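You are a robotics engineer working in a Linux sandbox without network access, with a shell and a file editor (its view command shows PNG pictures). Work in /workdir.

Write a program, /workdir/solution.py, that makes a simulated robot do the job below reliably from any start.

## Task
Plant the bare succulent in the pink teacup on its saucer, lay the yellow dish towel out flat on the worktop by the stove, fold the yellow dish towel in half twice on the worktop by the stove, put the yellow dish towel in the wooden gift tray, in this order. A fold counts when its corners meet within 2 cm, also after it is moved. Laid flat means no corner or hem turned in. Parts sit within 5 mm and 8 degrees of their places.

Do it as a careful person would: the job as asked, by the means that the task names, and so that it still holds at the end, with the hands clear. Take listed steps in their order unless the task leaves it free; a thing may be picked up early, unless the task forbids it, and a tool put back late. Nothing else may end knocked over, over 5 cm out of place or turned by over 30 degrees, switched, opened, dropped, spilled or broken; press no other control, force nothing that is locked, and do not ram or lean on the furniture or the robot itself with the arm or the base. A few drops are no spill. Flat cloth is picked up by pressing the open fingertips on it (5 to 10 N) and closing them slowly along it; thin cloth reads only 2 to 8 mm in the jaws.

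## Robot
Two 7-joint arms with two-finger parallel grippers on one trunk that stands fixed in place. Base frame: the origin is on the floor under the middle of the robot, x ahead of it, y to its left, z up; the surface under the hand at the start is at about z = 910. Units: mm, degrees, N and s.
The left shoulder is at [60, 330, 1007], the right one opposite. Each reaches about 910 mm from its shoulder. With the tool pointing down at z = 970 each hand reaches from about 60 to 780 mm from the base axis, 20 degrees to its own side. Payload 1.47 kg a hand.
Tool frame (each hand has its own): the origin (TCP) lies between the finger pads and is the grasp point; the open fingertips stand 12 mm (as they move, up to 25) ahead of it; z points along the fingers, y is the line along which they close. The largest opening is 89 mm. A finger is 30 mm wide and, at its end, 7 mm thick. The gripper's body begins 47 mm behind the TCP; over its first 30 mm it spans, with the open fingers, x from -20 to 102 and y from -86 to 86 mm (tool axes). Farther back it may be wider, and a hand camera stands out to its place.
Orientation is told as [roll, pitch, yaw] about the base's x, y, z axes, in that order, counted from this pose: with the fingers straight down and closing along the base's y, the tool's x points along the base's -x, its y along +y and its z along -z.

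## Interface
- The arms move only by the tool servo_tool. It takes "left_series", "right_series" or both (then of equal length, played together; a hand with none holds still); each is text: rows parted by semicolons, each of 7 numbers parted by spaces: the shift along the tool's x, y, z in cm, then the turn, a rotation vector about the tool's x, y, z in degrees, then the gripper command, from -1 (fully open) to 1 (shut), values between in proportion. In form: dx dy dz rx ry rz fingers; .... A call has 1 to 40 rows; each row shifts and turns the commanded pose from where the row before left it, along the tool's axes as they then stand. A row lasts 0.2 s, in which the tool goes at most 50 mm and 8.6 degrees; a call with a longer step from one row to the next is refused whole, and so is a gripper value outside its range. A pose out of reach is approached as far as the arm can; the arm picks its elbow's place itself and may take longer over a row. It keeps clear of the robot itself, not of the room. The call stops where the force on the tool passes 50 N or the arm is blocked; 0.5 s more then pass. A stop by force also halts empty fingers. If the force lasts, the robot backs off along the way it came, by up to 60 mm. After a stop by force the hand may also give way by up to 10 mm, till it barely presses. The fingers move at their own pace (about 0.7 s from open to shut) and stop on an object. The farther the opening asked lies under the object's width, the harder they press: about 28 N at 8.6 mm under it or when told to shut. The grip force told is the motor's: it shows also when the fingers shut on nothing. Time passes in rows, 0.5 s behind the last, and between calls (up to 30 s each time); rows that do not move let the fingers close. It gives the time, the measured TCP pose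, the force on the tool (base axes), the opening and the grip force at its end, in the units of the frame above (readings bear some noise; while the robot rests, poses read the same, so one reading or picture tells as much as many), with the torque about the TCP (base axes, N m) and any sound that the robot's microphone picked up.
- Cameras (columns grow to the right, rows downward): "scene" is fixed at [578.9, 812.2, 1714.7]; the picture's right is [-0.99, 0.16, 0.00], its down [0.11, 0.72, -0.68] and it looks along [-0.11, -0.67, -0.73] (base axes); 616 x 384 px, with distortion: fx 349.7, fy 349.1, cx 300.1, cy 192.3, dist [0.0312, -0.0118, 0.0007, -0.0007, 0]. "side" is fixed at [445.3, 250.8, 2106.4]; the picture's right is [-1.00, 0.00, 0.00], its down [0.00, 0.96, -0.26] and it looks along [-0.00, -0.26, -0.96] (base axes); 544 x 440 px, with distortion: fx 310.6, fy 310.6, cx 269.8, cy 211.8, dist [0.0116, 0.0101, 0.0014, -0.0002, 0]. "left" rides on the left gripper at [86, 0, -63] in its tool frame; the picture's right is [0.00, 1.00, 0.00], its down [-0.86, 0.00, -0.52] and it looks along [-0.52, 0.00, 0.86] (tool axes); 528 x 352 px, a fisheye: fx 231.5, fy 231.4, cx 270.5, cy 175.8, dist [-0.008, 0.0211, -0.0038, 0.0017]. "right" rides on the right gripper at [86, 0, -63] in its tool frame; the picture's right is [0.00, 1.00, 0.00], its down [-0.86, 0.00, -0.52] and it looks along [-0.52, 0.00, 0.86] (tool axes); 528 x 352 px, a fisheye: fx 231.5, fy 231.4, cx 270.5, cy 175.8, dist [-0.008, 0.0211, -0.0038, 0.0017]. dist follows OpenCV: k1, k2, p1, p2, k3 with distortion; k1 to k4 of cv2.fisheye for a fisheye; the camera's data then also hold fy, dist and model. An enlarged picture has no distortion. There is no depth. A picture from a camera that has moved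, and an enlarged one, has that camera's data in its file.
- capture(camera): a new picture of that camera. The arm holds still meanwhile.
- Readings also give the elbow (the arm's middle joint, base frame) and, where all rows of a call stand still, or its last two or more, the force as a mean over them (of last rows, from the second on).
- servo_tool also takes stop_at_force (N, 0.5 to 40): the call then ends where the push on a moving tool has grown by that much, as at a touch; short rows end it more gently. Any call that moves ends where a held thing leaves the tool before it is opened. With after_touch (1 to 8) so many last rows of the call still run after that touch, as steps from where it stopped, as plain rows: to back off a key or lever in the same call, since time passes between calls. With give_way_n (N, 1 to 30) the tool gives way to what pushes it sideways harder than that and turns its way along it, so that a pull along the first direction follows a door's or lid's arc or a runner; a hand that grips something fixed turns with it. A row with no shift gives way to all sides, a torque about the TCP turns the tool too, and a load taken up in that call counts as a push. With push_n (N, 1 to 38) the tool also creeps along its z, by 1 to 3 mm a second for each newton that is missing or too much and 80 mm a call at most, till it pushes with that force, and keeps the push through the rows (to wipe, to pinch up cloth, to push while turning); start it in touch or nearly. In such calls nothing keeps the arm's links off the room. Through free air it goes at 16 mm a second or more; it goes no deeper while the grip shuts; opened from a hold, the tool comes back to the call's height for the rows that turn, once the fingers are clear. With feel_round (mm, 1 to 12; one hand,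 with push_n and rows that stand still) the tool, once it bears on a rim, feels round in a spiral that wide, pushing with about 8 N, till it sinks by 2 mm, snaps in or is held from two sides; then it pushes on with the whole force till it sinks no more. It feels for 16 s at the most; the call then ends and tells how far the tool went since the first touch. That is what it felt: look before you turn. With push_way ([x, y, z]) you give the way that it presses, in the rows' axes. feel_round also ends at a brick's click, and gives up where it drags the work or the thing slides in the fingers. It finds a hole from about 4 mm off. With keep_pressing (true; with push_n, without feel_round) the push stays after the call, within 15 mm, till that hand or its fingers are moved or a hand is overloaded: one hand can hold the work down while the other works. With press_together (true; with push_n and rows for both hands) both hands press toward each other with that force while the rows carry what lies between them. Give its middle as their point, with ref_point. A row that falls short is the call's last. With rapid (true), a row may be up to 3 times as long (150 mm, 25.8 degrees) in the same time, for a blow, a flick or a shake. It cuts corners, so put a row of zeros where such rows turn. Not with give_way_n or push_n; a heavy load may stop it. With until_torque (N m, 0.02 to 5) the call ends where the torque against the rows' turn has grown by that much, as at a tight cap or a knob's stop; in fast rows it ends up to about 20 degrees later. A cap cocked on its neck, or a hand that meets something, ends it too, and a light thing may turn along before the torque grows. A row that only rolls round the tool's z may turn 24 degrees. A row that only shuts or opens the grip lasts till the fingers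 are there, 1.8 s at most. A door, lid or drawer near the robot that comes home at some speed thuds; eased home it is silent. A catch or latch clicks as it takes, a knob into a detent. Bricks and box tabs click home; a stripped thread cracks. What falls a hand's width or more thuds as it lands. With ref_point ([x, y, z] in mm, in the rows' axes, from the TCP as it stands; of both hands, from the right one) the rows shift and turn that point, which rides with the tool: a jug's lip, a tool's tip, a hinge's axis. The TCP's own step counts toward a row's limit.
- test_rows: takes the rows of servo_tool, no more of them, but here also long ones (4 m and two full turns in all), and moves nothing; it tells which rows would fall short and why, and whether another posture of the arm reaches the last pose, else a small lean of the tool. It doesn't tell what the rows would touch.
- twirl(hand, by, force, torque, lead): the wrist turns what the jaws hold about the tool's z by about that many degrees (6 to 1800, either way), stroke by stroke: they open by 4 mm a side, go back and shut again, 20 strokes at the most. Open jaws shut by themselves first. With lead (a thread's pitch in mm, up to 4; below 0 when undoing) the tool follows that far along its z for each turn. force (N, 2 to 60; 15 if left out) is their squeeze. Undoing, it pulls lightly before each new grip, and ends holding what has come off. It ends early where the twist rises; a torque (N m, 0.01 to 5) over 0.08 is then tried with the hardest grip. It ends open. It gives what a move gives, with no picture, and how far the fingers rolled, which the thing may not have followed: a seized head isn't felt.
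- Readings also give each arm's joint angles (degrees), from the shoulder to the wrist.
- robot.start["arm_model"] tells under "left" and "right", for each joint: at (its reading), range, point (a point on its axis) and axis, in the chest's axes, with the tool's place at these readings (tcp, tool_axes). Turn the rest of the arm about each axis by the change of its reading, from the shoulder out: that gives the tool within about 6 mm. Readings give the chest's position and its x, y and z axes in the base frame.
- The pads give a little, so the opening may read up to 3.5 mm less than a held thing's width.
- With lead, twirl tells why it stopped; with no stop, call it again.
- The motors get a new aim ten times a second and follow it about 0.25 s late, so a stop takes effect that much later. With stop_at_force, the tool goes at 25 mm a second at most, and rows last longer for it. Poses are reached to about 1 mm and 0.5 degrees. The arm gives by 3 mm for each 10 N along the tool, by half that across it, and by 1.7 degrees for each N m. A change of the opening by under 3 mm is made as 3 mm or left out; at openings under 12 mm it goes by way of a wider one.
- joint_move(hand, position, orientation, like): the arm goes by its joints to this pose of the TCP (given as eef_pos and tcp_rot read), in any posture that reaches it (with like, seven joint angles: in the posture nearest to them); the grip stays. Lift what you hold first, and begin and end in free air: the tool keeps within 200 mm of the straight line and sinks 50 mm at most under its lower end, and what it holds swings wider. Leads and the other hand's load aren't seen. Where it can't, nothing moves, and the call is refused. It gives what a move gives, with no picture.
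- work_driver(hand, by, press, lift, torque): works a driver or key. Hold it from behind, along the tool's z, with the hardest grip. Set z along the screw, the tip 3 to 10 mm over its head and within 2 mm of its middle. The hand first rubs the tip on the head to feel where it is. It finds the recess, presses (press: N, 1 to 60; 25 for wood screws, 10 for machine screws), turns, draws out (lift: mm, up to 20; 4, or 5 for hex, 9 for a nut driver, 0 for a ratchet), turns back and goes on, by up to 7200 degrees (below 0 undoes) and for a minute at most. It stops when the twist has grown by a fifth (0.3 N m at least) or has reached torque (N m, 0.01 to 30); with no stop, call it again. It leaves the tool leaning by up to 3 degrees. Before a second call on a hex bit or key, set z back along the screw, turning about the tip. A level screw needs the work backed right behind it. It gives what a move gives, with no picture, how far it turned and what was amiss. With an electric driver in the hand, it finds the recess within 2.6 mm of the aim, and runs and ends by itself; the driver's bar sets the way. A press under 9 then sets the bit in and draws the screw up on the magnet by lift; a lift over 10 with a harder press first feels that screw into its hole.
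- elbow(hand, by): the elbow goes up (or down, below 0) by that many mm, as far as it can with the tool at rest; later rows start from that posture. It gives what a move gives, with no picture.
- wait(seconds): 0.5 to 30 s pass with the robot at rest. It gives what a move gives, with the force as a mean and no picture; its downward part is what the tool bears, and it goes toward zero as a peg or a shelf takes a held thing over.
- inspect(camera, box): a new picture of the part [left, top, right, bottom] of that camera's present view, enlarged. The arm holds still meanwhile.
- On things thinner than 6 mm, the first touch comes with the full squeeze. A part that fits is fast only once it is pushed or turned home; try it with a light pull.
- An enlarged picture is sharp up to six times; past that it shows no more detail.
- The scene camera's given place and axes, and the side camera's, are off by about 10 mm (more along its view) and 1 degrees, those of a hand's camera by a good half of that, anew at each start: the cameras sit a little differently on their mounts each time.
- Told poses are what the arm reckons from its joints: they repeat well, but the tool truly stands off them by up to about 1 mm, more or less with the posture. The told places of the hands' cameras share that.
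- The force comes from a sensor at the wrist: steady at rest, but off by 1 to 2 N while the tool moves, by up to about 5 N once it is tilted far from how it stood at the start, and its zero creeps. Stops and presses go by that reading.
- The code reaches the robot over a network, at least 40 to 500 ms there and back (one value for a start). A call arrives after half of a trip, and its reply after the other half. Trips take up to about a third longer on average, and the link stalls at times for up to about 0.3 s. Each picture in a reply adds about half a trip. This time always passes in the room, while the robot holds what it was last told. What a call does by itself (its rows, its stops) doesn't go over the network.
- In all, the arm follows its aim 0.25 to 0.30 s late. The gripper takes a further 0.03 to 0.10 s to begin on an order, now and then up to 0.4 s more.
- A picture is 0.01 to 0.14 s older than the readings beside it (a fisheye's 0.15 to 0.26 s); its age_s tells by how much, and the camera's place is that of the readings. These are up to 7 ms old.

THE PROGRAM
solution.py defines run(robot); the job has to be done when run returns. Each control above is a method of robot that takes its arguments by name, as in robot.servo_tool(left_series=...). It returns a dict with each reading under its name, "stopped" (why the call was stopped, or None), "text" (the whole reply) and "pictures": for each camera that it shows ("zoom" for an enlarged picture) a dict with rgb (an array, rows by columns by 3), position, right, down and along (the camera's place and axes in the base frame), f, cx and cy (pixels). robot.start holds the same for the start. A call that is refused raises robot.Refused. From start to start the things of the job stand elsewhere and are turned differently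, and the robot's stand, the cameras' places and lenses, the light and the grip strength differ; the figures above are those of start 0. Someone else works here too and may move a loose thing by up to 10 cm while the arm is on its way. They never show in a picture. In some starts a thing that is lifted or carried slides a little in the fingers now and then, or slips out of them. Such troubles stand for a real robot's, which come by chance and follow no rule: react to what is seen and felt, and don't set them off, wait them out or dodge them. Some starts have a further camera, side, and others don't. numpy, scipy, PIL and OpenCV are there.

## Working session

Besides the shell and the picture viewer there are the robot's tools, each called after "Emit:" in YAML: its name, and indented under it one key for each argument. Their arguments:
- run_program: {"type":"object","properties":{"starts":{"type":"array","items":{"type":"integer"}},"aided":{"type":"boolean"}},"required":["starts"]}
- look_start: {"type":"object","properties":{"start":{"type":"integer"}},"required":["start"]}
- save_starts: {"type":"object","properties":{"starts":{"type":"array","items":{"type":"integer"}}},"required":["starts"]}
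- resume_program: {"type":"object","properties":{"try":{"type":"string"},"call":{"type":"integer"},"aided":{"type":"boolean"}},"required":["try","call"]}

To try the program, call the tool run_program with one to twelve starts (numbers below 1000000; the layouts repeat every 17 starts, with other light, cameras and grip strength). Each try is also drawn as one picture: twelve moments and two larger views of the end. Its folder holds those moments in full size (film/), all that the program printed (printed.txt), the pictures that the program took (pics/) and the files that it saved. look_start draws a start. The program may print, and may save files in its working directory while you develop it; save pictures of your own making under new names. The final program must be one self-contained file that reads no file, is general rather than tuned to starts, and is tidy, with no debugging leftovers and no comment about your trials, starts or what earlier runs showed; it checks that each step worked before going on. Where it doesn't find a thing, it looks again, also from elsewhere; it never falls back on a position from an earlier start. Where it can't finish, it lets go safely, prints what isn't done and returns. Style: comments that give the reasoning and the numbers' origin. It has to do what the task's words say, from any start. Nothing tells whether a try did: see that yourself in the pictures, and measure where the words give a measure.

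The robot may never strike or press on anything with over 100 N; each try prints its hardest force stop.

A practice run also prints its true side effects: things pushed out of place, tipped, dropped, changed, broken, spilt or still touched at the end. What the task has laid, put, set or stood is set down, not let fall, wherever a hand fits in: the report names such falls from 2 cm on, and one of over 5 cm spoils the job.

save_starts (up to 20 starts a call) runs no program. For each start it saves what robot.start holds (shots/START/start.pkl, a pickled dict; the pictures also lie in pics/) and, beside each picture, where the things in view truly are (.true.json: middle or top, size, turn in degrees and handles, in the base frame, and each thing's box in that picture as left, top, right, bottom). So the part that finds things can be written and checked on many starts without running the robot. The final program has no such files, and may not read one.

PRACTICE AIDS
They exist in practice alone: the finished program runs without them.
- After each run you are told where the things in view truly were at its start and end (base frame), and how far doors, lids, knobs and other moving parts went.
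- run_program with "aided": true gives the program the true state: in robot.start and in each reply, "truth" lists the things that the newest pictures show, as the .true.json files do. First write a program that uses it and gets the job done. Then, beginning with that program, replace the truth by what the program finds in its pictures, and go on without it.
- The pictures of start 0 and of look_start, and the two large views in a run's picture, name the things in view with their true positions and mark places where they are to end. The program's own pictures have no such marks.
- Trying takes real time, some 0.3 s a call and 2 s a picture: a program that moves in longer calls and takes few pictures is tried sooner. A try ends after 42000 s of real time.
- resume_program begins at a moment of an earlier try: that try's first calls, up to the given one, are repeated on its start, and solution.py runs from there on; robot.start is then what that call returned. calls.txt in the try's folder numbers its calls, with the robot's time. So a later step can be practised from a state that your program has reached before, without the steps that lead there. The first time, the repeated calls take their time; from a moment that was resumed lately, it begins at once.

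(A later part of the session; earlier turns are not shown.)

```bash
cd /workdir && cat src/a_motion.py
```

```text
from contextlib import suppress

import cv2
import numpy as np
from scipy import ndimage
from scipy.optimize import least_squares
from scipy.spatial.distance import cdist
from scipy.spatial.transform import Rotation
from scipy.stats import theilslopes

HANDS = ("left", "right")
OTHER = {"left": "right", "right": "left"}
SHOULDER = {"left": np.array([60.0, 330.0]), "right": np.array([60.0, -330.0])}
FINGERS_DOWN = np.diag([-1.0, 1.0, -1.0])  # the tool's axes at roll = pitch = yaw = 0
OPEN = 89.0                                # the largest opening, mm
UP = np.array([0.0, 0.0, 1.0])
SIDE = {"left": 1.0, "right": -1.0}        # the sign of y on each hand's own side
INWARD = {"left": 270.0, "right": 90.0}    # the yaw at which the cameras face each other
CRUISE = 1090.0                            # a TCP height that clears all but the far clutter


    """Things are not as a step needs them; the hands let go and the step begins anew."""


class Failed(Exception):
    """A step that could not be done; the text says why."""


def persist(step, let_go, done=None, tries=6):
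    """Does the step till it runs through or, if it has a test, till that passes."""
    trouble = "it did not come out right"
    for left in range(tries, -1, -1):
        try:
            if done and done():
                return
            if left:
                step()
                if not done:
                    return
        except Again as error:
            trouble = str(error)
            let_go()
    raise Failed(trouble)


def unit(v):
    v = np.asarray(v, float)
    return v / max(np.linalg.norm(v), 1e-9)


def heading(v):
    return float(np.degrees(np.arctan2(v[1], v[0])))


def way(degrees):
    return np.array([np.cos(np.radians(degrees)), np.sin(np.radians(degrees))])


def wrap(degrees):
    return (degrees + 180.0) % 360.0 - 180.0


def at(xy, z):
    return np.array([xy[0], xy[1], z], float)


def dist(a, b):
    return float(np.linalg.norm(np.asarray(a, float) - np.asarray(b, float)))


class Pose:
    """A tool pose with its opening.

    yaw is where the hand's camera faces with the fingers down (the jaws close across that
    way), and is not wrapped, so that it also says which way round the wrist goes. lean is a
    level vector: the fingers swing out toward it by its length in degrees.
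    """

    def __init__(self, p, yaw, lean=(0.0, 0.0), width=OPEN):
        self.p, self.yaw = np.array(p, float), float(yaw)
        self.lean, self.width = np.array(lean, float), float(width)

    def but(self, **changes):
        return Pose(**{**vars(self), **changes})

    def shifted(self, by):
        return self.but(p=self.p + by)

    def toward(self, other, share):
        return Pose(**{k: v + (getattr(other, k) - v) * share for k, v in vars(self).items()})

    @property
    def axes(self):
        swing = Rotation.from_rotvec([self.lean[1], -self.lean[0], 0.0], degrees=True)
        return (swing * Rotation.from_euler("z", self.yaw, degrees=True)).as_matrix() @ FINGERS_DOWN


def wrist_yaw(hand, xy, yaw):
    """The turn of this yaw that the wrist has: its stops lie where the camera faces away
    from the shoulder, so it covers the one full turn from that heading on."""
    out = heading(np.asarray(xy[:2]) - SHOULDER[hand])
    return out + (yaw - out) % 360.0


def stretch(hand, pose):
    """How far the wrist's bend would lie from the shoulder. By the arm's model the bend is
    247 mm behind the TCP and 76 mm beside the tool's axis, and the straight arm spans 649 mm."""
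    z = pose.axes[:, 2]
    back = pose.p - 247 * z - at(SHOULDER[hand], 1007)
    return float(np.hypot(back @ z, np.linalg.norm(np.cross(back, z)) - 76))


def in_reach(hand, pose, toward=None):
    """The pose with the least lean that brings it well within reach. The lean is along the
    tool's x unless a heading is given, so that both fingertips stay level."""
    for degrees in range(0, 81, 2):
        for side in (way(pose.yaw), -way(pose.yaw)) if toward is None else (way(toward),):
            leaned = pose.but(lean=pose.lean + degrees * side)
            if stretch(hand, leaned) < 628:
                return leaned
    return pose


def raised(hand, pose):
    """A high pose within reach: the fingers lean away from the shoulder as far as it takes."""
    return in_reach(hand, pose, heading(pose.p[:2] - SHOULDER[hand]))


def parked(hand):
    return Pose((270, SIDE[hand] * 400, 1200), INWARD[hand])


class Arms:
    """Turns poses in the base frame into rows, and keeps the newest readings."""

    def __init__(self, robot):
        self.robot, self.now = robot, robot.start
        self.aim = {}
        for hand in HANDS:
            held = self.now[hand + "_grip_force"] > 5
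            self.aim[hand] = self.measured(hand, 0.0 if held else self.opening(hand))

    def call(self, name, **arguments):
        reply = getattr(self.robot, name)(**arguments)
        if "left_eef_pos" in reply:
            self.now = reply
        return reply

    def axes(self, hand):
        turn = Rotation.from_euler("xyz", self.now[hand + "_tcp_rot"], degrees=True)
        return turn.as_matrix() @ FINGERS_DOWN

    def place(self, hand):
        return np.array(self.now[hand + "_eef_pos"], float)

    def opening(self, hand):
        return float(self.now[hand + "_gripper_width"])

    def force(self, hand):
        return np.array(self.now[hand + "_wrist_force"], float)

    def measured(self, hand, width):
        axes, p = self.axes(hand), self.place(hand)
        lean = unit(axes[:2, 2]) * np.degrees(np.arccos(np.clip(-axes[2, 2], -1, 1)))
        turn = Pose(p, 0, lean).axes.T @ axes
        yaw = -heading(turn[:2, 0])
        # The last joint reads zero with the camera facing the shoulder; it settles the turn.
        last = self.now[hand + "_joint angles"][6] * (1 if hand == "left" else -1)
        rough = heading(p[:2] - SHOULDER[hand]) + 180 + last
        return Pose(p, rough + wrap(yaw - rough), lean, width)

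    def plan(self, goals, speed, turn_rate, least_rows):
        """Poses row by row through the goals, the hands in step."""
        track = {hand: [self.aim[hand]] for hand in goals}
        for leg in zip(*goals.values()):
            rows = least_rows
            for hand, goal in zip(goals, leg):
                start = track[hand][-1]
                turn = abs(goal.yaw - start.yaw) + dist(goal.lean, start.lean)
                rows = max(rows, dist(goal.p, start.p) / (0.2 * speed), turn / (0.2 * turn_rate))
            rows = int(np.ceil(rows - 0.005))
            for hand, goal in zip(goals, leg):
                start = track[hand][-1]
                track[hand] += [start.toward(goal, (i + 1) / rows) for i in range(rows)]
        return track

    @staticmethod
    def series(poses):
        rows = []
        for a, b in zip(poses, poses[1:]):
            shift = a.axes.T @ (b.p - a.p) / 10
            turn = Rotation.from_matrix(a.axes.T @ b.axes).as_rotvec(degrees=True)
            grip = np.clip(1 - 2 * b.width / OPEN, -1, 1)
            rows.append(" ".join(f"{v:.4f}" for v in (*shift, *turn, grip)))
        return "; ".join(rows)

    def move(self, goals, speed=230.0, turn_rate=42.0, least_rows=1, **options):
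        """Moves the hands through their goals ({hand: pose or list of poses}); True if all
        arrived. The default paces are just under a row's limits of 50 mm and 8.6 degrees."""
        goals = {h: g if isinstance(g, list) else [g] for h, g in goals.items()}
        track = self.plan(goals, speed, turn_rate, least_rows)
        rows = len(next(iter(track.values()))) - 1
        for first in range(0, rows, 40):
            part = {hand: poses[first:first + 41] for hand, poses in track.items()}
            reply = self.call("servo_tool", **options,
                              **{h + "_series": self.series(p) for h, p in part.items()})
            arrived = not reply["stopped"]
            for hand, poses in part.items():
                real = self.measured(hand, poses[-1].width)
                arrived &= dist(real.p, poses[-1].p) < 8 or "push_n" in options
                # Rows count from the commanded pose, from which a loaded arm stands off.
                loaded = np.linalg.norm(self.force(hand)) > 3 and not options
                self.aim[hand] = poses[-1] if arrived and loaded else real
            if not arrived:
                return False
        return True

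    def askew(self, hand):
        """Near a joint's stop the arm swings its elbow out, and leaves it there till the forearm
        comes down on the worktop. With the elbow on top the third joint reads zero."""
        return abs(self.now[hand + "_joint angles"][2]) > 40

    def straighten(self, hand, pose):
        """Takes a pose in free air by the joints, with the elbow on top."""
        out = heading(pose.p[:2] - SHOULDER[hand])
        like = [-SIDE[hand] * out, 0, 0, 90, 0, 90, SIDE[hand] * (pose.yaw - out - 180)]
        turn = Rotation.from_matrix(pose.axes @ FINGERS_DOWN).as_euler("xyz", degrees=True)
        with suppress(self.robot.Refused):  # then the arm goes on as it stands
            self.call("joint_move", hand=hand, position=pose.p.tolist(), orientation=turn.tolist(), like=like)
        self.aim[hand] = self.measured(hand, self.aim[hand].width)

    def arch(self, hand, goal):
        """The way up, across and down to the goal, never low over the things."""
        start = self.aim[hand]
        level = max(CRUISE, min(start.p[2], goal.p[2]))
        return [raised(hand, pose.but(p=at(pose.p, max(pose.p[2], level)))) for pose in (start, goal)] + [goal]

    def travel(self, goals):
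        """Takes empty hands to their goals ({hand: pose}); True if all arrived."""
        for short in (False, True):
            if short or any(map(self.askew, goals)):
                tops = {hand: self.arch(hand, goal)[:2] for hand, goal in goals.items()}
                self.move(tops, least_rows=0)
                for hand in goals:
                    if (short or self.askew(hand)) and self.place(hand)[2] > CRUISE - 20:
                        self.straighten(hand, tops[hand][1])
            arrived = self.move({hand: self.arch(hand, goal) for hand, goal in goals.items()}, least_rows=0)
            if arrived or self.now["stopped"]:
                break
        return arrived

    def touch(self, hand, depth, force=3.0, speed=25.0):
        """Lowers the hand till it meets something; False if nothing came within the depth."""
        self.move({hand: self.aim[hand].shifted(-depth * UP)}, speed, stop_at_force=force)
        return bool(self.now["stopped"])
```

```bash
cd /workdir && cat src/b_view.py src/c_eyes.py
```

```text
TABLE = 910.0                  # the worktop's height, from the task's description
FRONT, WALL = 198.0, 822.0     # its front edge and the wall behind it, as x


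class Sheet:
    """A grid on which pictures are laid out: rows along x, columns along y, or along z if it
    stands upright."""

    def __init__(self, low, high, step, upright=False):
        self.low, self.step, self.upright = np.array(low, float), step, upright
        self.shape = tuple(np.round((np.array(high) - self.low) / step).astype(int) + 1)
        self.xy = self.point(np.moveaxis(np.indices(self.shape), 0, -1))

    @classmethod
    def around(cls, centre, half, step):
        return cls(np.asarray(centre[:2]) - half, np.asarray(centre[:2]) + half, step)

    def point(self, cell):
        return self.low + np.asarray(cell) * self.step

    def read(self, layer, xy):
        """The layer's values at these points; zero off the grid."""
        cells = np.moveaxis((np.asarray(xy) - self.low) / self.step, -1, 0)
        flat = ndimage.map_coordinates(layer.astype(np.float32), cells.reshape(2, -1), order=1)
        return flat.reshape(cells.shape[1:])


class View:
    """A hand camera's picture with its pose. mount holds the camera's shift (mm) and turn
    (degrees) on the hand, in its own axes, against the place that the robot tells. Only the
    part down to lowest (rad under the axis) is used: the fingertips begin at 0.15."""

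    def __init__(self, hand, picture, mount, lowest=0.13):
        self.hand, self.picture, self.rgb = hand, picture, np.asarray(picture["rgb"])
        self.lowest = lowest
        told = np.array([picture[k] for k in ("right", "down", "along")], float).T
        self.axes = told @ Rotation.from_rotvec(mount[3:], degrees=True).as_matrix()
        self.eye = np.array(picture["position"], float) + told @ mount[:3]
        self.focal = np.array([picture["f"], picture.get("fy", picture["f"])], float)
        self.middle = np.array([picture["cx"], picture["cy"]], float)

    def pixel(self, points):
        """Where the points lie in the picture, and whether they show there."""
        local = (np.asarray(points, float) - self.eye) @ self.axes
        across = np.maximum(np.linalg.norm(local[..., :2], axis=-1, keepdims=True), 1e-9)
        angle = np.arctan2(across, local[..., 2:])
        if self.picture.get("model") == "fisheye":
            radius = angle * np.polyval([*self.picture["dist"][::-1], 1.0], angle ** 2)
        else:
            radius = np.tan(np.minimum(angle, 1.5))
        side = local[..., :2] / across
        uv = self.middle + self.focal * radius * side
        inside = (uv >= 1).all(-1) & (uv <= np.array(self.rgb.shape[1::-1]) - 2).all(-1)
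        # The lens goes dark from 1.08 rad out.
        return uv, inside & (angle[..., 0] < 1.05) & ((angle * side)[..., 1] < self.lowest)

    def lay_out(self, sheet, level=TABLE):
        """The picture as seen square on to the sheet, true for what lies at that level."""
        points = np.dstack([sheet.xy, np.full(sheet.shape, level)])
        uv, seen = self.pixel(points[..., [0, 2, 1]] if sheet.upright else points)
        return cv2.remap(self.rgb, uv.astype(np.float32), None, cv2.INTER_LINEAR), seen


def grain_matches(views, sheet):
    """Pairs of places at which two views put the same patch of the worktop's grain."""
    half, search = 16, 11  # cells of 2 mm: 64 mm patches, and twice the mounts' stated error
    grains = []
    for view in views:
        rgb, seen = view.lay_out(sheet)
        grey = np.log(rgb.mean(2, dtype=np.float32) + 10)
        # Only the dark top itself lies at a known height: not its glare, nor what stands on it.
        level = cv2.GaussianBlur(grey, (0, 0), 3)
        seen &= (level < np.median(level[seen]) + 0.5) & (vividness(rgb) < 0.3)
        clear = ndimage.minimum_filter(seen, 2 * half + 5, mode="constant")
        grains.append((cv2.GaussianBlur(grey, (0, 0), 0.8) - level, clear))
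    found, edge = [], half + search
    for i, j in zip(*np.triu_indices(len(views), 1)):
        (one, clear), (two, clear_too) = grains[i], grains[j]
        spots = np.argwhere((clear & clear_too)[edge:-edge:half, edge:-edge:half]) * half + edge
        for r, c in spots:
            score = cv2.matchTemplate(two[r - edge:r + edge + 1, c - edge:c + edge + 1],
                                      one[r - half:r + half + 1, c - half:c + half + 1],
                                      cv2.TM_CCOEFF_NORMED)
            y, x = np.unravel_index(score.argmax(), score.shape)
            if score[y, x] > 0.55 and 0 < min(y, x) and max(y, x) < 2 * search:
                slope = np.array(np.gradient(score[y - 1:y + 2, x - 1:x + 2]))[:, 1, 1]
                bend = np.array([np.diff(score[y - 1:y + 2, x], 2), np.diff(score[y, x - 1:x + 2], 2)])
                shift = np.array([y, x]) - search - slope / np.minimum(bend[:, 0], -1e-6)
                found.append((i, j, *sheet.point((r, c)), *sheet.point(shift + (r, c))))
    return np.array(found).reshape(-1, 6)


def vividness(rgb):
    smooth = cv2.GaussianBlur(rgb.astype(np.float32), (0, 0), 1.5)
    return np.ptp(smooth, axis=2) / (smooth.max(2) + 40)


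def calibrate(views):
    """The cameras' mounts that make these views, taken with differently turned wrists, agree
    on the worktop's grain. The stated error of some 5 mm would miss the saucer's well."""
    sheet = Sheet((FRONT, -700), (WALL, 700), 2.0)
    mounts = np.zeros(12)

    def remounted(values):
        return [View(v.hand, v.picture, values.reshape(2, 6)[HANDS.index(v.hand)]) for v in views]

    for _ in range(2):
        current = remounted(mounts)
        matches = grain_matches(current, sheet)
        which = matches[:, :2].astype(int)
        points = np.dstack([matches[:, 2:].reshape(-1, 2, 2), np.full(which.shape, TABLE)])
        eyes, axes = np.array([v.eye for v in current]), np.array([v.axes for v in current])
        rays = np.einsum("nkij,nki->nkj", axes[which], points - eyes[which])

        def misses(values):
            trial = remounted(values)
            eye = np.array([v.eye for v in trial])[which]
            ray = np.einsum("nkij,nkj->nki", np.array([v.axes for v in trial])[which], rays)
            hit = eye + ray * (TABLE - eye[..., 2:]) / ray[..., 2:]
            return np.r_[(hit[:, 0, :2] - hit[:, 1, :2]).ravel(), values / np.tile([6, 6, 6, .6, .6, .6], 2)]

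        mounts = least_squares(misses, mounts, loss="cauchy", f_scale=1.0).x
    return dict(zip(HANDS, mounts.reshape(2, 6)))


CAMERA = np.array([86.0, 0.0, -63.0])    # a hand's camera in its tool frame
SIGHT = np.array([-0.26, 0.0, 0.966])    # the middle of its free view, clear of the fingertips


def vantage(hand, target, yaw, height):
    """A pose whose camera looks at the target from this far above it: straight down if the
    arm reaches, else from as little toward the shoulder as it takes."""
    for pull in range(0, 600, 10):
        eye = target + at(pull * unit(SHOULDER[hand] - target[:2]), height)
        pose = Pose(eye, yaw)
        for _ in range(8):
            pose.lean += np.degrees(unit(target - eye) - pose.axes @ SIGHT)[:2]
        pose.p = eye - pose.axes @ CAMERA
        if stretch(hand, pose) < 620:
            break
    return pose.but(yaw=wrist_yaw(hand, pose.p, yaw))


class Eyes:
    """The hands' cameras, with their mounts and colour casts as measured on the worktop."""

    def __init__(self, arms):
        self.arms = arms
        self.mount = {hand: np.zeros(6) for hand in HANDS}
        self.cast = {}

    def snap(self, hand, **options):
        picture = self.arms.call("capture", camera=hand)["pictures"][hand]
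        return View(hand, picture, self.mount[hand], **options)

    def close_up(self, hand, target, radius):
        """An enlarged picture of what lies within this radius of the target."""
        wide = self.snap(hand)
        uv, _ = wide.pixel(target)
        half = max(30, wide.focal[0] * np.arctan2(radius, dist(target, wide.eye)))
        size = np.array(wide.rgb.shape[1::-1])
        uv = np.clip(uv, 30, size - 30)
        box = np.r_[np.maximum(uv - half, 0), np.minimum(uv + half, size)]
        reply = self.arms.call("inspect", camera=hand, box=[int(v) for v in box])
        return View(hand, reply["pictures"]["zoom"], self.mount[hand])

    def survey(self):
        """Three views from each hand, a quarter turn apart, which settle the mounts and show
        the whole worktop."""
        views = []
        for x, y, z, turn, lean in ((400, 330, 1270, 0, (0, 0)), (500, 250, 1240, 90, (12, 0)),
                                    (420, 270, 1230, 180, (0, 0))):
            self.arms.move({hand: Pose((x, SIDE[hand] * y, z), INWARD[hand] - SIDE[hand] * turn, lean)
                            for hand in HANDS})
            self.arms.call("wait", seconds=0.5)
            views += [self.snap(hand) for hand in HANDS]
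        self.mount = calibrate(views)
        views = [View(view.hand, view.picture, self.mount[view.hand]) for view in views]
        sheet = Sheet((FRONT + 10, -500), (WALL - 10, 500), 4.0)
        for hand in HANDS:
            laid = [view.lay_out(sheet) for view in views if view.hand == hand]
            tone = np.log(np.vstack([rgb[seen] for rgb, seen in laid]) + 4.0)
            bare = tone[:, 1] < np.median(tone[:, 1])  # the darker half is worktop
            self.cast[hand] = np.median(tone[bare] - tone[bare, 1:2], axis=0)
        return views

    def tones(self, view, sheet, level=TABLE):
        """Layers of log brightness, red over green, and green over blue, with where they were
        seen. The colours count from the worktop's, which takes out light and camera."""
        rgb, seen = view.lay_out(sheet, level)
        tone = np.log(cv2.GaussianBlur(rgb.astype(np.float32), (0, 0), 0.8) + 4) - self.cast[view.hand]
        red, green, blue = np.moveaxis(tone.astype(np.float32), -1, 0)
        return green, red - green, green - blue, seen
```

```bash
cd /workdir && cat src/e_things.py src/f_towel.py
```

```text
def pink(light, red, yellow):
    """The glaze measures 0.2 in red and -0.18 in yellow; nothing else here has both."""
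    return np.minimum(red, -yellow) / 0.16


def leaf(light, red, yellow):
    """The rosette measures about -0.3 in red. Grey things reach -0.13, and the garden things
    nearby are far bluer or yellower."""
    return np.minimum((-red - 0.12) / 0.12, (0.45 - np.abs(yellow)) / 0.1)


def wood(light, red, yellow):
    """The tray measures 0.07 and more in red and 0.13 and more in yellow, but is not as purely
    yellow as the towel."""
    return np.minimum(np.minimum(red / 0.07, yellow / 0.14), (0.4 + 2 * red - yellow) / 0.15)


class Thing:
    """A rigid thing, known by its colour and by its outline at one height over its foot: a
    circle (half is its radius) or a rectangle (half its length and width)."""

    def __init__(self, name, colour, height, half):
        self.name, self.colour, self.height, self.half = name, colour, height, np.atleast_1d(half)
        self.xy, self.heading, self.foot = None, 0.0, TABLE

    def outside(self, offsets, degrees):
        """How far these offsets from its middle lie outside the outline."""
        if len(self.half) == 1:
            return np.linalg.norm(offsets, axis=-1) - self.half[0]
        return (np.abs(offsets @ np.c_[way(degrees), way(degrees + 90)]) - self.half).max(-1)

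    def fit(self, layer, sheet, headings):
        """Where the outline best parts the layer's high values inside from low ones outside."""
        band = 4 * sheet.step
        cells = int((np.linalg.norm(self.half) + 2 * band) / sheet.step)
        offsets = Sheet.around((0, 0), cells * sheet.step, sheet.step).xy
        found = []
        for degrees in headings:
            edge = self.outside(offsets, degrees) / band
            kernel = -edge * np.exp(-edge ** 2 * 2)
            kernel /= 2 * np.where(edge < 0, kernel[edge < 0].sum(), -kernel[edge > 0].sum())
            score = cv2.filter2D(layer.astype(np.float32), -1, kernel, borderType=cv2.BORDER_CONSTANT)
            cell = np.unravel_index(score.argmax(), score.shape)
            found.append((score[cell], sheet.point(cell), degrees))
        return max(found, key=lambda match: match[0])

    def layer(self, eyes, views, sheet, level):
        """1 where the views show its colour, -1 where they don't, 0 where they show nothing."""
        total, count = 0.0, 0
        for view in views:
            *tones, seen = eyes.tones(view, sheet, level)
            total, count = total + seen * (2 * np.clip(self.colour(*tones), 0, 1) - 1), count + seen
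        return total / np.maximum(count, 1)

    def spot(self, eyes, views, sheet):
        """Notes where the views show it; False if under half its outline is to be seen."""
        layer = self.layer(eyes, views, sheet, self.foot + self.height)
        score, xy, degrees = self.fit(layer, sheet, [0] if len(self.half) == 1 else range(-90, 90, 4))
        if len(self.half) == 2:
            score, xy, degrees = self.fit(layer, sheet, degrees + np.arange(-3, 3.1, 0.5))
        self.score = score
        if score > 0.4:
            self.xy, self.heading = xy, degrees
        return score > 0.4


WORKTOP = Sheet((FRONT, -850), (WALL, 800), 3.0)


def sweep(eyes):
    """Views of the whole worktop from other places than the survey's, one by one."""
    for hand, y in (("right", -300), ("right", -620), ("left", 0), ("left", 300), ("left", 560)):
        for x, yaw in ((640, 180), (380, INWARD[hand])):
            eyes.arms.travel({hand: vantage(hand, at((x, y), TABLE), yaw, 420),
                              OTHER[hand]: parked(OTHER[hand])})
            yield eyes.snap(hand)


def find(eyes, thing, views=()):
    """Finds the thing in these views, or else looks for it all over the worktop."""
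    if views and thing.spot(eyes, views, WORKTOP):
        return
    if not any(thing.spot(eyes, [view], WORKTOP) for view in sweep(eyes)):
        raise Failed(f"the {thing.name} was not found")


def clutter(eyes, views):
    """The cells of WORKTOP that no view shows as bare: its tones stay within about 0.1."""
    bare = np.zeros(WORKTOP.shape, bool)
    for view in views:
        light, red, yellow, seen = eyes.tones(view, WORKTOP, TABLE + 10)
        odd = np.maximum(np.hypot(red, yellow) / 0.16, (light - np.median(light[seen])) / 0.7)
        bare |= seen & (cv2.GaussianBlur(np.minimum(odd, 2), (0, 0), 1.0) < 1)
    return ndimage.binary_opening(~bare)


LONG, SHORT = 450.0, 315.0  # the towel's sides, measured on its outline


def tips_ahead(width):
    """How far the fingertips stand ahead of the TCP at this opening (the fingers swing on
    links); felt by touching the worktop."""
    return np.interp(width, [0, 20, 40, 50, 60, 76, 89], [24.3, 24.8, 23.6, 22.5, 20.7, 16.7, 11.8])


class Pinch:
    """Where and how the jaws gather the cloth. steady is the level direction toward the
    finger that is to stay in place, so that the rest of the towel is not dragged along."""

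    def __init__(self, xy, yaw, width, inward, steady=(0.0, 0.0)):
        self.xy, self.yaw, self.width = np.array(xy, float), yaw, width
        self.inward, self.steady = inward, np.array(steady, float)

    @classmethod
    def across(cls, tip, depth=18.0, width=46.0):
        """Closes across the tip: it takes up least cloth, but some tips only buckle downward."""
        return cls(tip.xy + depth * way(tip.inward), tip.inward, width, tip.inward)

    @classmethod
    def deep(cls, tip):
        return cls.across(tip, 30, 80)

    @classmethod
    def along(cls, tip, hem):
        """Closes along a hem, from just outside the corner to 60 mm in, the fingers' 30 mm
        wholly on the cloth: that raises a pleat at any corner."""
        u, normal = way(tip.hems[hem]), tip.hems[hem] + (-90 if hem else 90)
        return cls(tip.xy + 25 * u + 15 * way(normal), normal, 70.0, tip.inward, u)


class Unfolder:
    """Opens the towel out on the strip of worktop straight ahead, where both hands reach."""

    def __init__(self, arms, eyes):
        self.arms, self.eyes = arms, eyes
        self.others = {}  # the things that stand beside that strip, and how wide a berth each needs
        self.xy = np.array([(FRONT + WALL) / 2, 0.0])  # where to look for the towel first
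        self.held = {}  # per holding hand: the corner's inward heading, counted from the yaw

    def look(self, hand, xy, half, height):
        target = at(xy, TABLE)
        self.arms.travel({hand: vantage(hand, target, INWARD[hand], height)})
        return Cloth(self.eyes, self.eyes.close_up(hand, target, half), Sheet.around(xy, half, 1.0))

    def overview(self, half=300):
        """The whole towel, seen from over its middle, wherever it lies."""
        self.arms.travel({"right": parked("right")})
        for _ in range(4):
            guess, cloth = self.xy, self.look("left", self.xy, half, 460)
            if not cloth.found:
                seen = (Cloth(self.eyes, view, WORKTOP) for view in sweep(self.eyes))
                cloth = next((cloth for cloth in seen if cloth.found), None)
                if cloth is None:
                    raise Failed("the towel was not found")
                self.arms.travel({"right": parked("right")})
            self.xy = cloth.sheet.xy[cloth.mask].mean(0)
            if dist(self.xy, guess) < 30:
                break
        return cloth

    def go(self, goals):
        if not self.arms.travel(goals):
            raise Again(self.arms.now["stopped"] or "a pose was out of reach")

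    def holds(self, hand):
        # A pleat reads 2 mm and more in the jaws, a single layer a little over 1.
        return hand in self.held and self.arms.opening(hand) > 0.7

    def carry(self, goals, **options):
        """A move that ends the step if a hand loses the cloth or does not get near its goal."""
        arms = self.arms
        goals = {hand: [raised(hand, pose) for pose in poses] for hand, poses in goals.items()}
        arms.move(goals, **options)
        stopped = arms.now["stopped"]
        if not all(map(self.holds, self.held)):
            raise Again("the towel slipped out")
        if stopped and "stop_at_force" not in options:
            raise Again(stopped)
        if not stopped and any(dist(arms.place(hand), poses[-1].p) > 25 for hand, poses in goals.items()):
            raise Again("a pose was out of reach")

    def through(self, *stations, **options):
        self.carry({hand: [poses[hand] for poses in stations] for hand in HANDS}, **options)

    def pinch(self, hand, pinch):
        """Pinches the cloth up and lifts it a little; True if the hand holds it."""
        arms = self.arms
        # Of the two ways round, the one that leaves the wrist room to face the other hand later.
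        from_stop = SIDE[hand] * (heading(pinch.xy - SHOULDER[hand]) - pinch.yaw) % 360
        yaw = pinch.yaw + (0 if 20 < from_stop < 240 else 180)
        # The fingertips feel their way down from above the tray's rim, which is 40 mm high.
        pose = in_reach(hand, Pose(at(pinch.xy, TABLE + 50), wrist_yaw(hand, pinch.xy, yaw), width=pinch.width))
        above = pose.shifted(-tips_ahead(pinch.width) * pose.axes[:, 2])
        self.go({hand: above})
        if not arms.touch(hand, 60) or above.p[2] - arms.place(hand)[2] < 20:
            return False
        # The arm gives 3 mm for 10 N, so 2.2 mm below the touch presses with about 7 N.
        arms.move({hand: [arms.aim[hand].but(width=w).shifted(
            at(pinch.steady * (pinch.width - w) / 2, tips_ahead(w) - tips_ahead(pinch.width) - 2.2))
            for w in pinch.width * np.r_[1, np.linspace(1, 0, 7)]]})
        arms.move({hand: arms.aim[hand].but(width=0).shifted(35 * UP)})
        if arms.opening(hand) > 1.7:
            self.held[hand] = wrap(pinch.inward - arms.aim[hand].yaw)
        else:
            self.release(hand)
        return hand in self.held

    def release(self, *hands, width=60.0):
        for hand in hands:
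            self.held.pop(hand, None)
        self.arms.move({hand: self.arms.aim[hand].but(width=width) for hand in hands}, least_rows=2)

    def put_down(self):
        """Lays what still hangs from a hand back on the worktop, and parks the hands."""
        arms = self.arms
        holder = next(filter(self.holds, HANDS), None)
        free = [hand for hand in HANDS if hand != holder]
        self.release(*free)
        arms.travel({hand: parked(hand) for hand in free})
        if holder:
            pose, y = arms.aim[holder].but(lean=(0, 0)), SIDE[holder] * 90
            path = [raised(holder, pose.but(p=p, yaw=yaw)) for p, yaw in (
                (at(pose.p, 1450), pose.yaw), ((420, -y, 1450), INWARD[holder]), ((450, y, 960), INWARD[holder]))]
            arms.move({holder: path})
            self.release(holder)
            arms.travel({holder: parked(holder)})
            self.xy = np.array([440.0, 0.0])

    def take_tip(self, hand, near, *styles):
        """Looks closely at the tip near that place and pinches it, in each style in turn; gives
        the tip, or None."""
        for style in styles:
            tips = [tip for tip in self.look(hand, near, 100, 200).tips() if dist(tip.xy, near) < 60]
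            if not tips:
                break
            tip = min(tips, key=lambda tip: dist(tip.xy, near))
            if self.pinch(hand, style(tip)):
                return tip
            near = tip.xy
        return None

    def take_heap(self, cloth):
        """One hand takes the place that sticks out farthest, which is at or near a corner."""
        hand = "left" if self.xy[1] > -160 else "right"
        self.arms.travel({OTHER[hand]: parked(OTHER[hand])})
        # The hand needs worktop under its fingers, and room for its body beside them.
        tips = [tip for tip in cloth.tips() if FRONT + 25 < tip.xy[0] < WALL - 120 and abs(tip.xy[1]) < 250
                and dist(tip.xy, SHOULDER[hand]) > 250
                and all(thing.outside(Pinch.across(tip).xy - thing.xy, thing.heading) > berth
                        for thing, berth in self.others.items())]
        tips.sort(key=lambda tip: 0.3 * (tip.angle + dist(tip.xy, SHOULDER[hand])) - dist(tip.xy, self.xy))
        middle = Pinch(np.clip(self.xy, (FRONT + 40, -np.inf), (WALL - 120, np.inf)), INWARD[hand], 80, 0)
        if not (any(self.take_tip(hand, tip.xy, Pinch.across, Pinch.deep) for tip in tips[:2])
                or self.pinch(hand, middle)):
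            raise Again("the towel could not be picked up")
        self.held[hand] = 0.0  # a bunched grip has no way that it must face
        return hand

    def facing(self, hand, xy, inward):
        """The yaw that points the held corner's cloth this way, as far as the wrist allows."""
        out = heading(np.asarray(xy[:2]) - SHOULDER[hand])
        return float(np.clip(180 + wrap(inward - self.held[hand] - 180), out + 20, out + 340))

    def trail(self, holder):
        """Hangs the towel from one hand, lets it down beyond the worktop's front and draws it up
        over that edge, which combs its lowest corner out flat; gives that corner's place and the
        length that hung."""
        arms, taker, side = self.arms, OTHER[holder], SIDE[holder]
        start = -side * 180
        hold = Pose((370, start, 1480), self.facing(holder, (370, start), INWARD[holder]), width=0)
        watch = Pose((330, start - side * 260, 1150), INWARD[taker], (0, side * 60))
        up = arms.aim[holder].but(p=at(arms.aim[holder].p, 1300), lean=(0, 0))
        self.carry({holder: [up, hold], taker: [parked(taker), watch]})
        hanging = Cloth(self.eyes, self.eyes.snap(taker), Sheet((120, 880), (620, 1450), 2.0, True), start)
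        # Held near its middle, the towel ends above the camera's view, at half its diagonal.
        length = hold.p[2] - hanging.ring[:, 1].min() if hanging.found else 280.0
        over, u, low = np.array([135, -side * 40]), way(side * 32), TABLE + max(length - 190, 80)
        station = lambda along, z: Pose(at(over + along * u, z), self.facing(holder, over, heading(-u)), width=0)
        self.carry({holder: [station(0, min(TABLE + length + 40, 1480)), station(0, low + 60), station(470, low)]})
        # With 190 mm to spare, the tip lies about 280 mm behind the hand.
        for along in (470, 530):
            cloth = self.look(taker, over + (along - 250) * u, 260, 400)
            if not cloth.found:
                break
            tip = cloth.ring[np.argmin(cloth.ring @ u)]
            if tip[0] > FRONT + 45:
                return tip, length
            self.carry({holder: [station(530, low + 40)]})
        raise Again("the towel's tip did not come up on the worktop")

    def abreast(self, x, z, span, facing=0.0, lean=0.0):
        """Both hands side by side. Each corner points at the other hand, turned by facing toward
        the robot; close together, the wrists clear each other only within 40 degrees of INWARD."""
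        poses, most = {}, 40 if facing else 180
        for hand in HANDS:
            xy = (x, SIDE[hand] * span / 2)
            yaw = np.clip(self.facing(hand, xy, INWARD[hand] - SIDE[hand] * facing),
                          INWARD[hand] - most, INWARD[hand] + most)
            poses[hand] = in_reach(hand, Pose(at(xy, z), yaw, (lean, 0), 0), 0.0)
        return poses

    def tauten(self, x, z, least, most, facing=0.0):
        """Draws the hands apart till the cloth pulls; gives how far apart they are then."""
        self.through(self.abreast(x, z, least, facing))
        self.through(self.abreast(x, z, most, facing), stop_at_force=2.5)
        return dist(self.arms.place("left"), self.arms.place("right"))

    def take_diagonal(self, cloth):
        """Hand over hand to two opposite corners: whatever the towel hangs by, its lowest point
        is a corner, and from a corner it is the opposite one. Gives the span between the hands."""
        holder = self.take_heap(cloth)
        for _ in range(4):
            taker = OTHER[holder]
            near, length = self.trail(holder)
            hem = 0 if taker == "right" else 1  # the one that keeps the wrist from its stops
            tip = self.take_tip(taker, near, lambda tip: Pinch.along(tip, hem) if tip.square else Pinch.across(tip),
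                                lambda tip: Pinch.along(tip, 1 - hem))
            if not tip:
                continue
            span = self.tauten(470, 1250, max(length - 160, 220), 590)
            # The diagonal is 549 mm, of which each pinch takes up about 20. A tip that is not
            # square may be a fold beside the corner, so more is asked of it.
            if span > (495 if tip.square else 520):
                return span
            self.through(self.abreast(470, 1250, max(span - 100, 220)))
            self.release(holder)
            holder = taker
        raise Again("two opposite corners were not found")

    def take_short_edge(self, span):
        """Lays the towel down doubled along its diagonal. Each free corner then sticks out as a
        tip, and shares a short edge with the nearer end; the upper flap's pair is taken."""
        self.through(self.abreast(560, 1170, span - 4), self.abreast(310, 960, span - 4))
        self.release("right")
        cloth = self.look("right", (470, 0), 280, 360)
        flaps = {}
        for hand in HANDS:
            end = (310, SIDE[hand] * span / 2)
            tips = [tip for tip in cloth.tips() if tip.xy[0] > 400 and 200 < dist(tip.xy, end) < 345]
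            if tips:
                flaps[hand] = max(tips, key=lambda tip: tip.xy[0])
        if not flaps:
            raise Again("the doubled towel shows no corner")
        # The flaps' patterns lie 20 degrees apart, and where they overlap the upper one's shows.
        shown = cloth.weave((440, np.mean([tip.xy[1] for tip in flaps.values()]) * (len(flaps) - 1)), 40)
        keeper = min(flaps, key=lambda hand: abs(wrap(4 * (
            cloth.weave(flaps[hand].xy + 50 * way(flaps[hand].inward), 40) - shown))))
        if keeper == "right":
            self.release("left")
            self.arms.travel({"left": parked("left")})
            ring = self.look("right", (320, -200), 170, 300).ring
            if not (len(ring) and self.take_tip("right", ring[ring[:, 1].argmin()], Pinch.across, Pinch.deep)):
                raise Again("the doubled towel's end could not be pinched")
        # Closing along the long hem, the jaws raise their pleat along the edge that is held, where
        # it pulls out again. Along the towel's side it would topple into a flap.
        hem = 1 - HANDS.index(keeper)
        if not self.take_tip(OTHER[keeper], flaps[keeper].xy, lambda tip: Pinch.along(tip, hem),
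                             lambda tip: Pinch.along(tip, 1 - hem)):
            raise Again("a corner could not be pinched")

    def spread(self):
        """Lifts the short edge, lets the far hem hang past the worktop's front and draws the
        towel back up over that edge, which smooths it."""
        arms = self.arms
        self.through({hand: arms.aim[hand].shifted(120 * UP) for hand in HANDS})
        span = self.tauten(400, 1430, 190, 330, 45) - 4
        self.through(self.abreast(175, 1410, span, 45, 30), self.abreast(160, 1240, span, 45, 15),
                     self.abreast(330, 1150, span, 45), self.abreast(560, 1000, span, 45),
                     self.abreast(672, 945, span, 45), speed=180)
        self.release(*HANDS, width=70)
        arms.travel({hand: arms.aim[hand].but(p=at(arms.aim[hand].p, CRUISE)) for hand in HANDS})
        self.xy = np.array([460.0, 0.0])

    def unfold(self, cloth):
        self.take_short_edge(self.take_diagonal(cloth))
        self.spread()
```

```bash
cd /workdir && cat src/g_fold.py
```

```text
OVERHANG = 27.0  # of a hem past the worktop's front: more would droop out of the finger's way
INSET = 25.0     # from the towel's side to a finger's middle
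PULL = 3.0       # past the lying corners, which draws the slack out of the upper half
LIFT = 45.0      # of a fold's path over the line along which limp cloth would hang plumb


def turned(xy, about, degrees):
    cos, sin = way(degrees)
    return about + np.array([[cos, -sin], [sin, cos]]) @ (np.asarray(xy[:2]) - about)


def splay(hand, out):
    """The sideways lean of a hand this far out on its own side. It keeps the wrist, 250 mm behind
    the fingertips, from 85 to 150 mm out: clear of the other wrist and of its own shoulder."""
    return np.array([0.0, SIDE[hand] * np.degrees((out - np.clip(out, 85, 150)) / 250)])


def on_pad(end, yaw, lean, width):
    """The leaning pose in which the lower finger's pad ends at this point."""
    pose = Pose(end, yaw, lean, width)
    _, across, along = pose.axes.T
    return pose.but(p=end - tips_ahead(width) * along + np.sign(across[2]) * width / 2 * across)


class Folder(Unfolder):
    """Smooths, folds and carries the opened towel. A pinch would leave a pleat and take one
    layer only, so from here on a hem is slid over the worktop's front and held by its faces."""

    def __init__(self, arms, eyes):
        super().__init__(arms, eyes)
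        self.cloth = self.patch = None  # the newest overview, and the figure that fits it
        self.span = 0.0                 # between the hands on a hem
        self.lane = 0.0                 # the y at which it fits crosswise between tray and saucer
        self.smoothed = 0               # how often it has been laid anew or turned since it was unfolded
        self.relaid = 0                 # how often it has been laid anew since it was turned
        self.folds = 0                  # how many neat folds it was last seen to have

    def measure(self, half=300):
        self.cloth = self.overview(half)
        self.patch = Patch(self.cloth)
        return self.patch

    def slide(self, poses, about, turn, goal):
        """Presses open fingertips on the towel and moves it as a whole: turned about a point,
        which goes to the goal. The layers hold on to each other better than to the worktop."""
        arms = self.arms
        self.go(poses)
        for hand in poses:
            arms.touch(hand, 40)
        pressed = {hand: arms.aim[hand].shifted(-3 * UP) for hand in poses}  # about 10 N
        arms.move({hand: [pose.but(p=at(turned(pose.p, about, turn * s) + s * (goal - about), pose.p[2]),
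                                   yaw=pose.yaw + turn * s) for s in np.linspace(0, 1, 4)]
                   for hand, pose in pressed.items()}, speed=80, turn_rate=25)
        arms.move({hand: arms.aim[hand].shifted(50 * UP) for hand in poses})

    def turn_open(self, by):
        """Turns the open towel under both hands. Crosswise it lies close to the worktop's front,
        where its corners pass the tray and the saucer."""
        centre = self.patch.centre
        self.xy = np.array([450.0, 0.0] if self.patch.crosswise else [355.0, self.lane])
        self.slide({hand: Pose(at(centre + SIDE[hand] * 110 * way(90 - by / 2), TABLE + 42),
                               INWARD[hand] - by / 2 - SIDE[hand] * 25) for hand in HANDS}, centre, by, self.xy)

    def turn_folded(self, by):
        """Turns the folded towel under one hand, unless a short side faces the robot already."""
        if self.patch.crosswise:
            self.xy = np.array([410.0, 0.0])
            self.slide({"left": Pose(at(self.patch.centre, TABLE + 42), 180 - by / 2)}, self.patch.centre, by, self.xy)
            self.measure(230)

    @property
    def y(self):
        return self.lane if self.patch.crosswise else 0.0

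    def overhang(self):
        """Slides the towel till its front hem sticks out over the worktop's front."""
        ends, turn = self.patch.hems[0], self.patch.slant
        middle, width = ends.mean(0), dist(*ends)
        out = np.clip(width / 2 - 45, 55, 140)
        self.slide({hand: Pose(at(turned(middle + (90, SIDE[hand] * out), middle, -turn), TABLE + 42),
                               INWARD[hand] - turn, splay(hand, out)) for hand in HANDS},
                   middle, turn, np.array([FRONT - OVERHANG, self.y]))
        self.span = width - 2 * INSET

    def corner(self, hand, guess, sense):
        """The lying layer's corner on this hand's side, seen from where the hand stands: the near
        one (sense 1) or the far one (-1). It is told from its two edges, clear of the fingers."""
        view = self.eyes.close_up(hand, at(guess, TABLE), 90)
        cloth = Cloth(self.eyes, view, Sheet.around(guess, 100, 1.0))
        inward = np.array([sense, -SIDE[hand]])
        ring = cloth.ring * inward
        if not cloth.found:
            raise Again("a corner is not where it should be")
        corner = ring[np.argmin(ring.sum(1))]
        for axis, marks in ((0, (4, 8, 12, 16, 20)), (1, (28, 32, 36, 40, 44))):
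            strips = [ring[np.abs(ring[:, 1 - axis] - corner[1 - axis] - mark) < 3, axis] for mark in marks]
            corner[axis] = np.median([strip.min() for strip in strips if len(strip)] or corner[axis])
        return corner * inward

    def corners(self, x, sense=1):
        half = self.span / 2 + INSET
        corners = np.array([self.corner(hand, np.array([x, self.y + SIDE[hand] * half]), sense) for hand in HANDS])
        if abs(dist(*corners) - 2 * half) > 35 or np.abs(corners[:, 0] - x).max() > 60:
            raise Again("a corner is not where it should be")
        return corners

    def hem(self, xy, z, lean=35.0, skew=0.0, width=0.0):
        """Both hands on a hem whose middle is at xy, z above the worktop. The fingers lean along
        the heading skew, square to the hem. On a long hem the cameras ride on the inside, where
        they meet neither the shoulders nor the succulent."""
        poses = {}
        for hand in HANDS:
            end = at(xy + SIDE[hand] * self.span / 2 * way(skew + 90), TABLE + z)
            yaw = INWARD[OTHER[hand] if self.patch.crosswise else hand] + skew
            tilt = turned((lean, 0) + splay(hand, self.span / 2 + SIDE[hand] * self.y), np.zeros(2), skew)
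            tilt = raised(hand, on_pad(end, yaw, tilt, width).shifted(10 * UP)).lean
            poses[hand] = on_pad(end, yaw, tilt, width)
        return poses

    def take_hem(self):
        """Takes the overhanging hem at both corners; gives how deep each lies in the jaws."""
        arms = self.arms
        self.through(self.hem((FRONT - 10, self.y), 120, width=OPEN))
        corners = self.corners(FRONT - OVERHANG)
        # A drooping hem is a tenth longer than it looks, and the pads end 6 mm from the front.
        depth = (FRONT - corners[:, 0]) * 1.1 - 6
        if depth.min() < 8:
            raise Again("the hem does not stick out far enough")
        y, self.span = corners[:, 1].mean(), dist(*corners) - 2 * INSET
        # The lower fingers go down outside the hem, in under it, and up with it.
        self.through(*[self.hem((FRONT + dx, y), z, width=OPEN) for dx, z in ((-37, 20), (-37, -35), (-8, -35))])
        self.through(self.hem((FRONT - 7, y), 7, width=OPEN), speed=60)
        self.through(*[self.hem((FRONT - 7, y), 7, width=w) for w in (70, 52, 36, 22, 10, 0, 0)])
        self.held = dict.fromkeys(HANDS, 0.0)
        self.through(self.hem((200, y), 70))
        # The corners slide inward on the rising fingers, so the hem is drawn straight again.
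        before = dist(arms.place("left"), arms.place("right"))
        self.span += 36
        self.through(self.hem((200, y), 70), speed=9, stop_at_force=2.0)
        self.span += dist(arms.place("left"), arms.place("right")) - before - 36 - 5
        return depth

    def comb(self, length, depth):
        """Hangs the towel beyond the worktop's front, so that its end is drawn up over that edge
        and lands flat instead of tucking under."""
        self.through(*[self.hem((x, self.y), z, 20) for x, z in
                       ((200, length + 15), (150, length + 15), (150, length - depth))], speed=170)

    def let_go(self, *steps):
        """Opens and draws the lower fingers out from under the hem, by hem()'s arguments."""
        self.held = {}
        self.through(*[self.hem(*step) for step in steps], speed=70)

    def lay_again(self):
        """Turns the towel end for end; what was turned in at the far end hangs free and falls flat."""
        length = SHORT if self.patch.crosswise else LONG
        far, low = FRONT + length + 17, 13 if self.patch.crosswise else 8  # splayed fingers need more height
        self.overhang()
        self.take_hem()
        self.comb(length - 20, 0.44 * length)
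        self.through(*[self.hem((far - back * length, self.y), low + 2 + up * length, lean)
                       for back, up, lean in ((0.74, 0.42, 20), (0.23, 0.13, 0), (0, 0, -8))], speed=140)
        self.let_go(*[((far + on, self.y), low + up, -8, 0, width) for on, up, width in
                      ((0, 2, 25), (0, 0, 50), (0, 0, 50), (40, 0, 50), (40, 72, 50))])
        self.xy = np.array([far + 12 - length / 2, self.y])

    def lay_hem(self, xy, z, lean, skew, back):
        self.let_go(*[(xy - by * way(skew), z + up, lean, skew, width) for by, up, width in
                      ((0, 0, 12), (0, 0, 24), (0, 0, 24), (back, 3, 24), (back + 5, 70, 24))])

    def whole_hems(self):
        """For the front, right, far and left side of a towel that is at least half open, whether it
        is as long as a hem. A flap along a neighbouring side takes 30 mm or more off it."""
        limits = np.roll([(SHORT - 23, SHORT + 30), (LONG - 50, LONG + 30)] * 2, int(self.patch.crosswise), 0)
        return [self.cloth.area > LONG * SHORT / 2 and low < dist(*hem) < high
                for hem, (low, high) in zip(self.patch.hems, limits)]

    def press_corners(self):
        """A corner that has been pinched may stay standing up, and the jaws would then fold it
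        in. It is tipped over outward and pressed down; True if there was one."""
        arms, pressed = self.arms, False
        for hand, end in zip(HANDS, self.patch.hems[0]):
            # Only from right above does a standing corner show as missing from the outline.
            arms.travel({OTHER[hand]: parked(OTHER[hand])})
            cloth = self.look(hand, end, 90, 250)
            if cloth.found and end[0] > FRONT + 5 and 15 < cdist([end], cloth.ring).min() < 36:
                u = way(-self.patch.slant - SIDE[hand] * 45)
                yaw = wrist_yaw(hand, end, heading(u) - SIDE[hand] * 90)
                sweep = [Pose(at(end + along * u, TABLE + tips_ahead(0) + z), yaw, width=0)
                         for along, z in ((75, 40), (75, 12), (25, 13), (18, 7))]
                self.go({hand: sweep[0]})
                arms.move({hand: sweep[1:]}, speed=45)
                arms.touch(hand, 15)
                pressed = True
        arms.travel({"right": parked("right")})
        return pressed

    def is_flat(self):
        """Whether the outline is the towel's full rectangle, lengthwise. The least corner or hem
        that the cloth turns in takes 20 mm off it; the outline is good to about 5."""
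        if self.measure().crosswise:
            return False
        if self.whole_hems()[0] and self.press_corners():
            self.measure()
        sides = np.sort(self.patch.sides) - 5
        return self.patch.flaw < 12 and np.abs(sides - (SHORT, SHORT, LONG, LONG)).max() < 12

    def flatten(self):
        """Lays the towel anew by a whole hem, which is first turned to the front; a flap along a
        long side opens only when it hangs crosswise. A towel with no whole hem is unfolded."""
        front, right, far, left = self.whole_hems()
        enough = (1 if right and left else 2) if self.patch.crosswise else 3
        self.smoothed += 1
        if self.smoothed > 10 or not (front or right or far or left):
            self.smoothed = self.relaid = 0
            self.unfold(self.cloth)
        elif front and self.relaid < enough:
            self.relaid += 1
            self.lay_again()
        else:
            self.relaid = 0
            self.turn_open(90 if left and (self.patch.crosswise or not right) else -90)

    def lay_flat(self):
        persist(self.flatten, self.put_down, self.is_flat, tries=30)

    def has_folds(self, folds):
        """Whether the outline is that of so many neat folds. Each layer adds about 3 mm to it.
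        Corners that miss by 20 mm along the last fold's way add 10 more, and sideways 20."""
        halved, whole = (LONG / 2, SHORT) if folds == 1 else (SHORT / 2, LONG / 2)
        excess = np.sort(self.patch.sides) - (halved, halved, whole, whole) - 3 * 2 ** folds
        return self.patch.flaw < 15 and excess.min() > -20 and (excess < (9, 9, 17, 17)).all()

    def fold(self):
        """Takes the front hem and lays its corners on the two that lie. The open towel's far end is
        too far for that, so it is first hung and trailed out, and the fold comes back toward the
        robot. The second fold goes straight over, which leaves the lying layers on each other."""
        self.turn_folded(90)
        self.overhang()
        depth = self.take_hem()
        length, x, sense = (SHORT, 455, -1) if self.folds else (LONG, 285, 1)
        free, rise = length - depth.mean(), length / 2 - depth.mean()
        if not self.folds:
            self.comb(free, 60)
            self.through(self.hem((150 + 0.5 * free, 0), 0.55 * free, 20),
                         self.hem((x + 0.8 * free, 0), 0.3 * free, 20), speed=140)
        self.through(self.hem((x + sense * (length / 2 + 15), 0), rise - 15, 5 * sense), speed=140)
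        ends = self.corners(x, sense) + np.outer(depth + 3, (sense, 0))  # the outline is 3 mm too wide
        end, skew = ends.mean(0), heading(ends[0] - ends[1]) - 90
        u = sense * way(skew)
        # The cloth bows out on its way down, and a crease stays where it first forms. On a lower
        # path it would form past the middle, and the upper half would drag the lower one along.
        self.through(*[self.hem(end + to_go * u, z, lean * sense, skew) for to_go, z, lean in
                       ((rise - LIFT / 2, rise + LIFT / 2, 5), (30, 30 + LIFT, 35), (-PULL, 15, 45))], speed=100)
        self.lay_hem(end - PULL * u, 15, 45 * sense, skew, 45 * sense)
        self.xy = end + (length / 4 - 25) * u
        self.measure(230)
        if not self.has_folds(self.folds + 1):
            raise Again("the fold's corners do not meet")
        self.folds += 1

    def put_in(self, tray):
        """Hangs the twice folded towel by the edge that has its corners, and lays it in the tray
        from the far wall toward the near one."""
        self.turn_folded(-90)
        self.overhang()
        self.arms.travel({"right": parked("right")})
        tray.slide_to(*LOADING)
        free = LONG / 2 - self.take_hem().mean() + 5
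        self.folds = 0  # once it is over the tray, it can only be picked up as a heap
        u = way(tray.heading)
        over = lambda along, z, lean: self.hem(tray.xy + along * u, z, lean, tray.heading)
        self.through(self.hem((300, 0), free + 70), over(135, free + 70, 35), speed=150)
        self.through(over(130, free + 20, 35), over(60, free - 30, 35), over(-45, 60, 28), over(-79, 25, 22), speed=100)
        self.lay_hem(tray.xy - 79 * u, 25, 22, tray.heading, 18)
        self.xy = tray.xy
        self.measure(230)
        # The tray's walls are 7 mm thick.
        if tray.outside(self.patch.corners - tray.xy, tray.heading).max() > -5:
            raise Again("the towel is not wholly in the tray")
        if not self.has_folds(2):
            raise Again("the folds have come apart")
```

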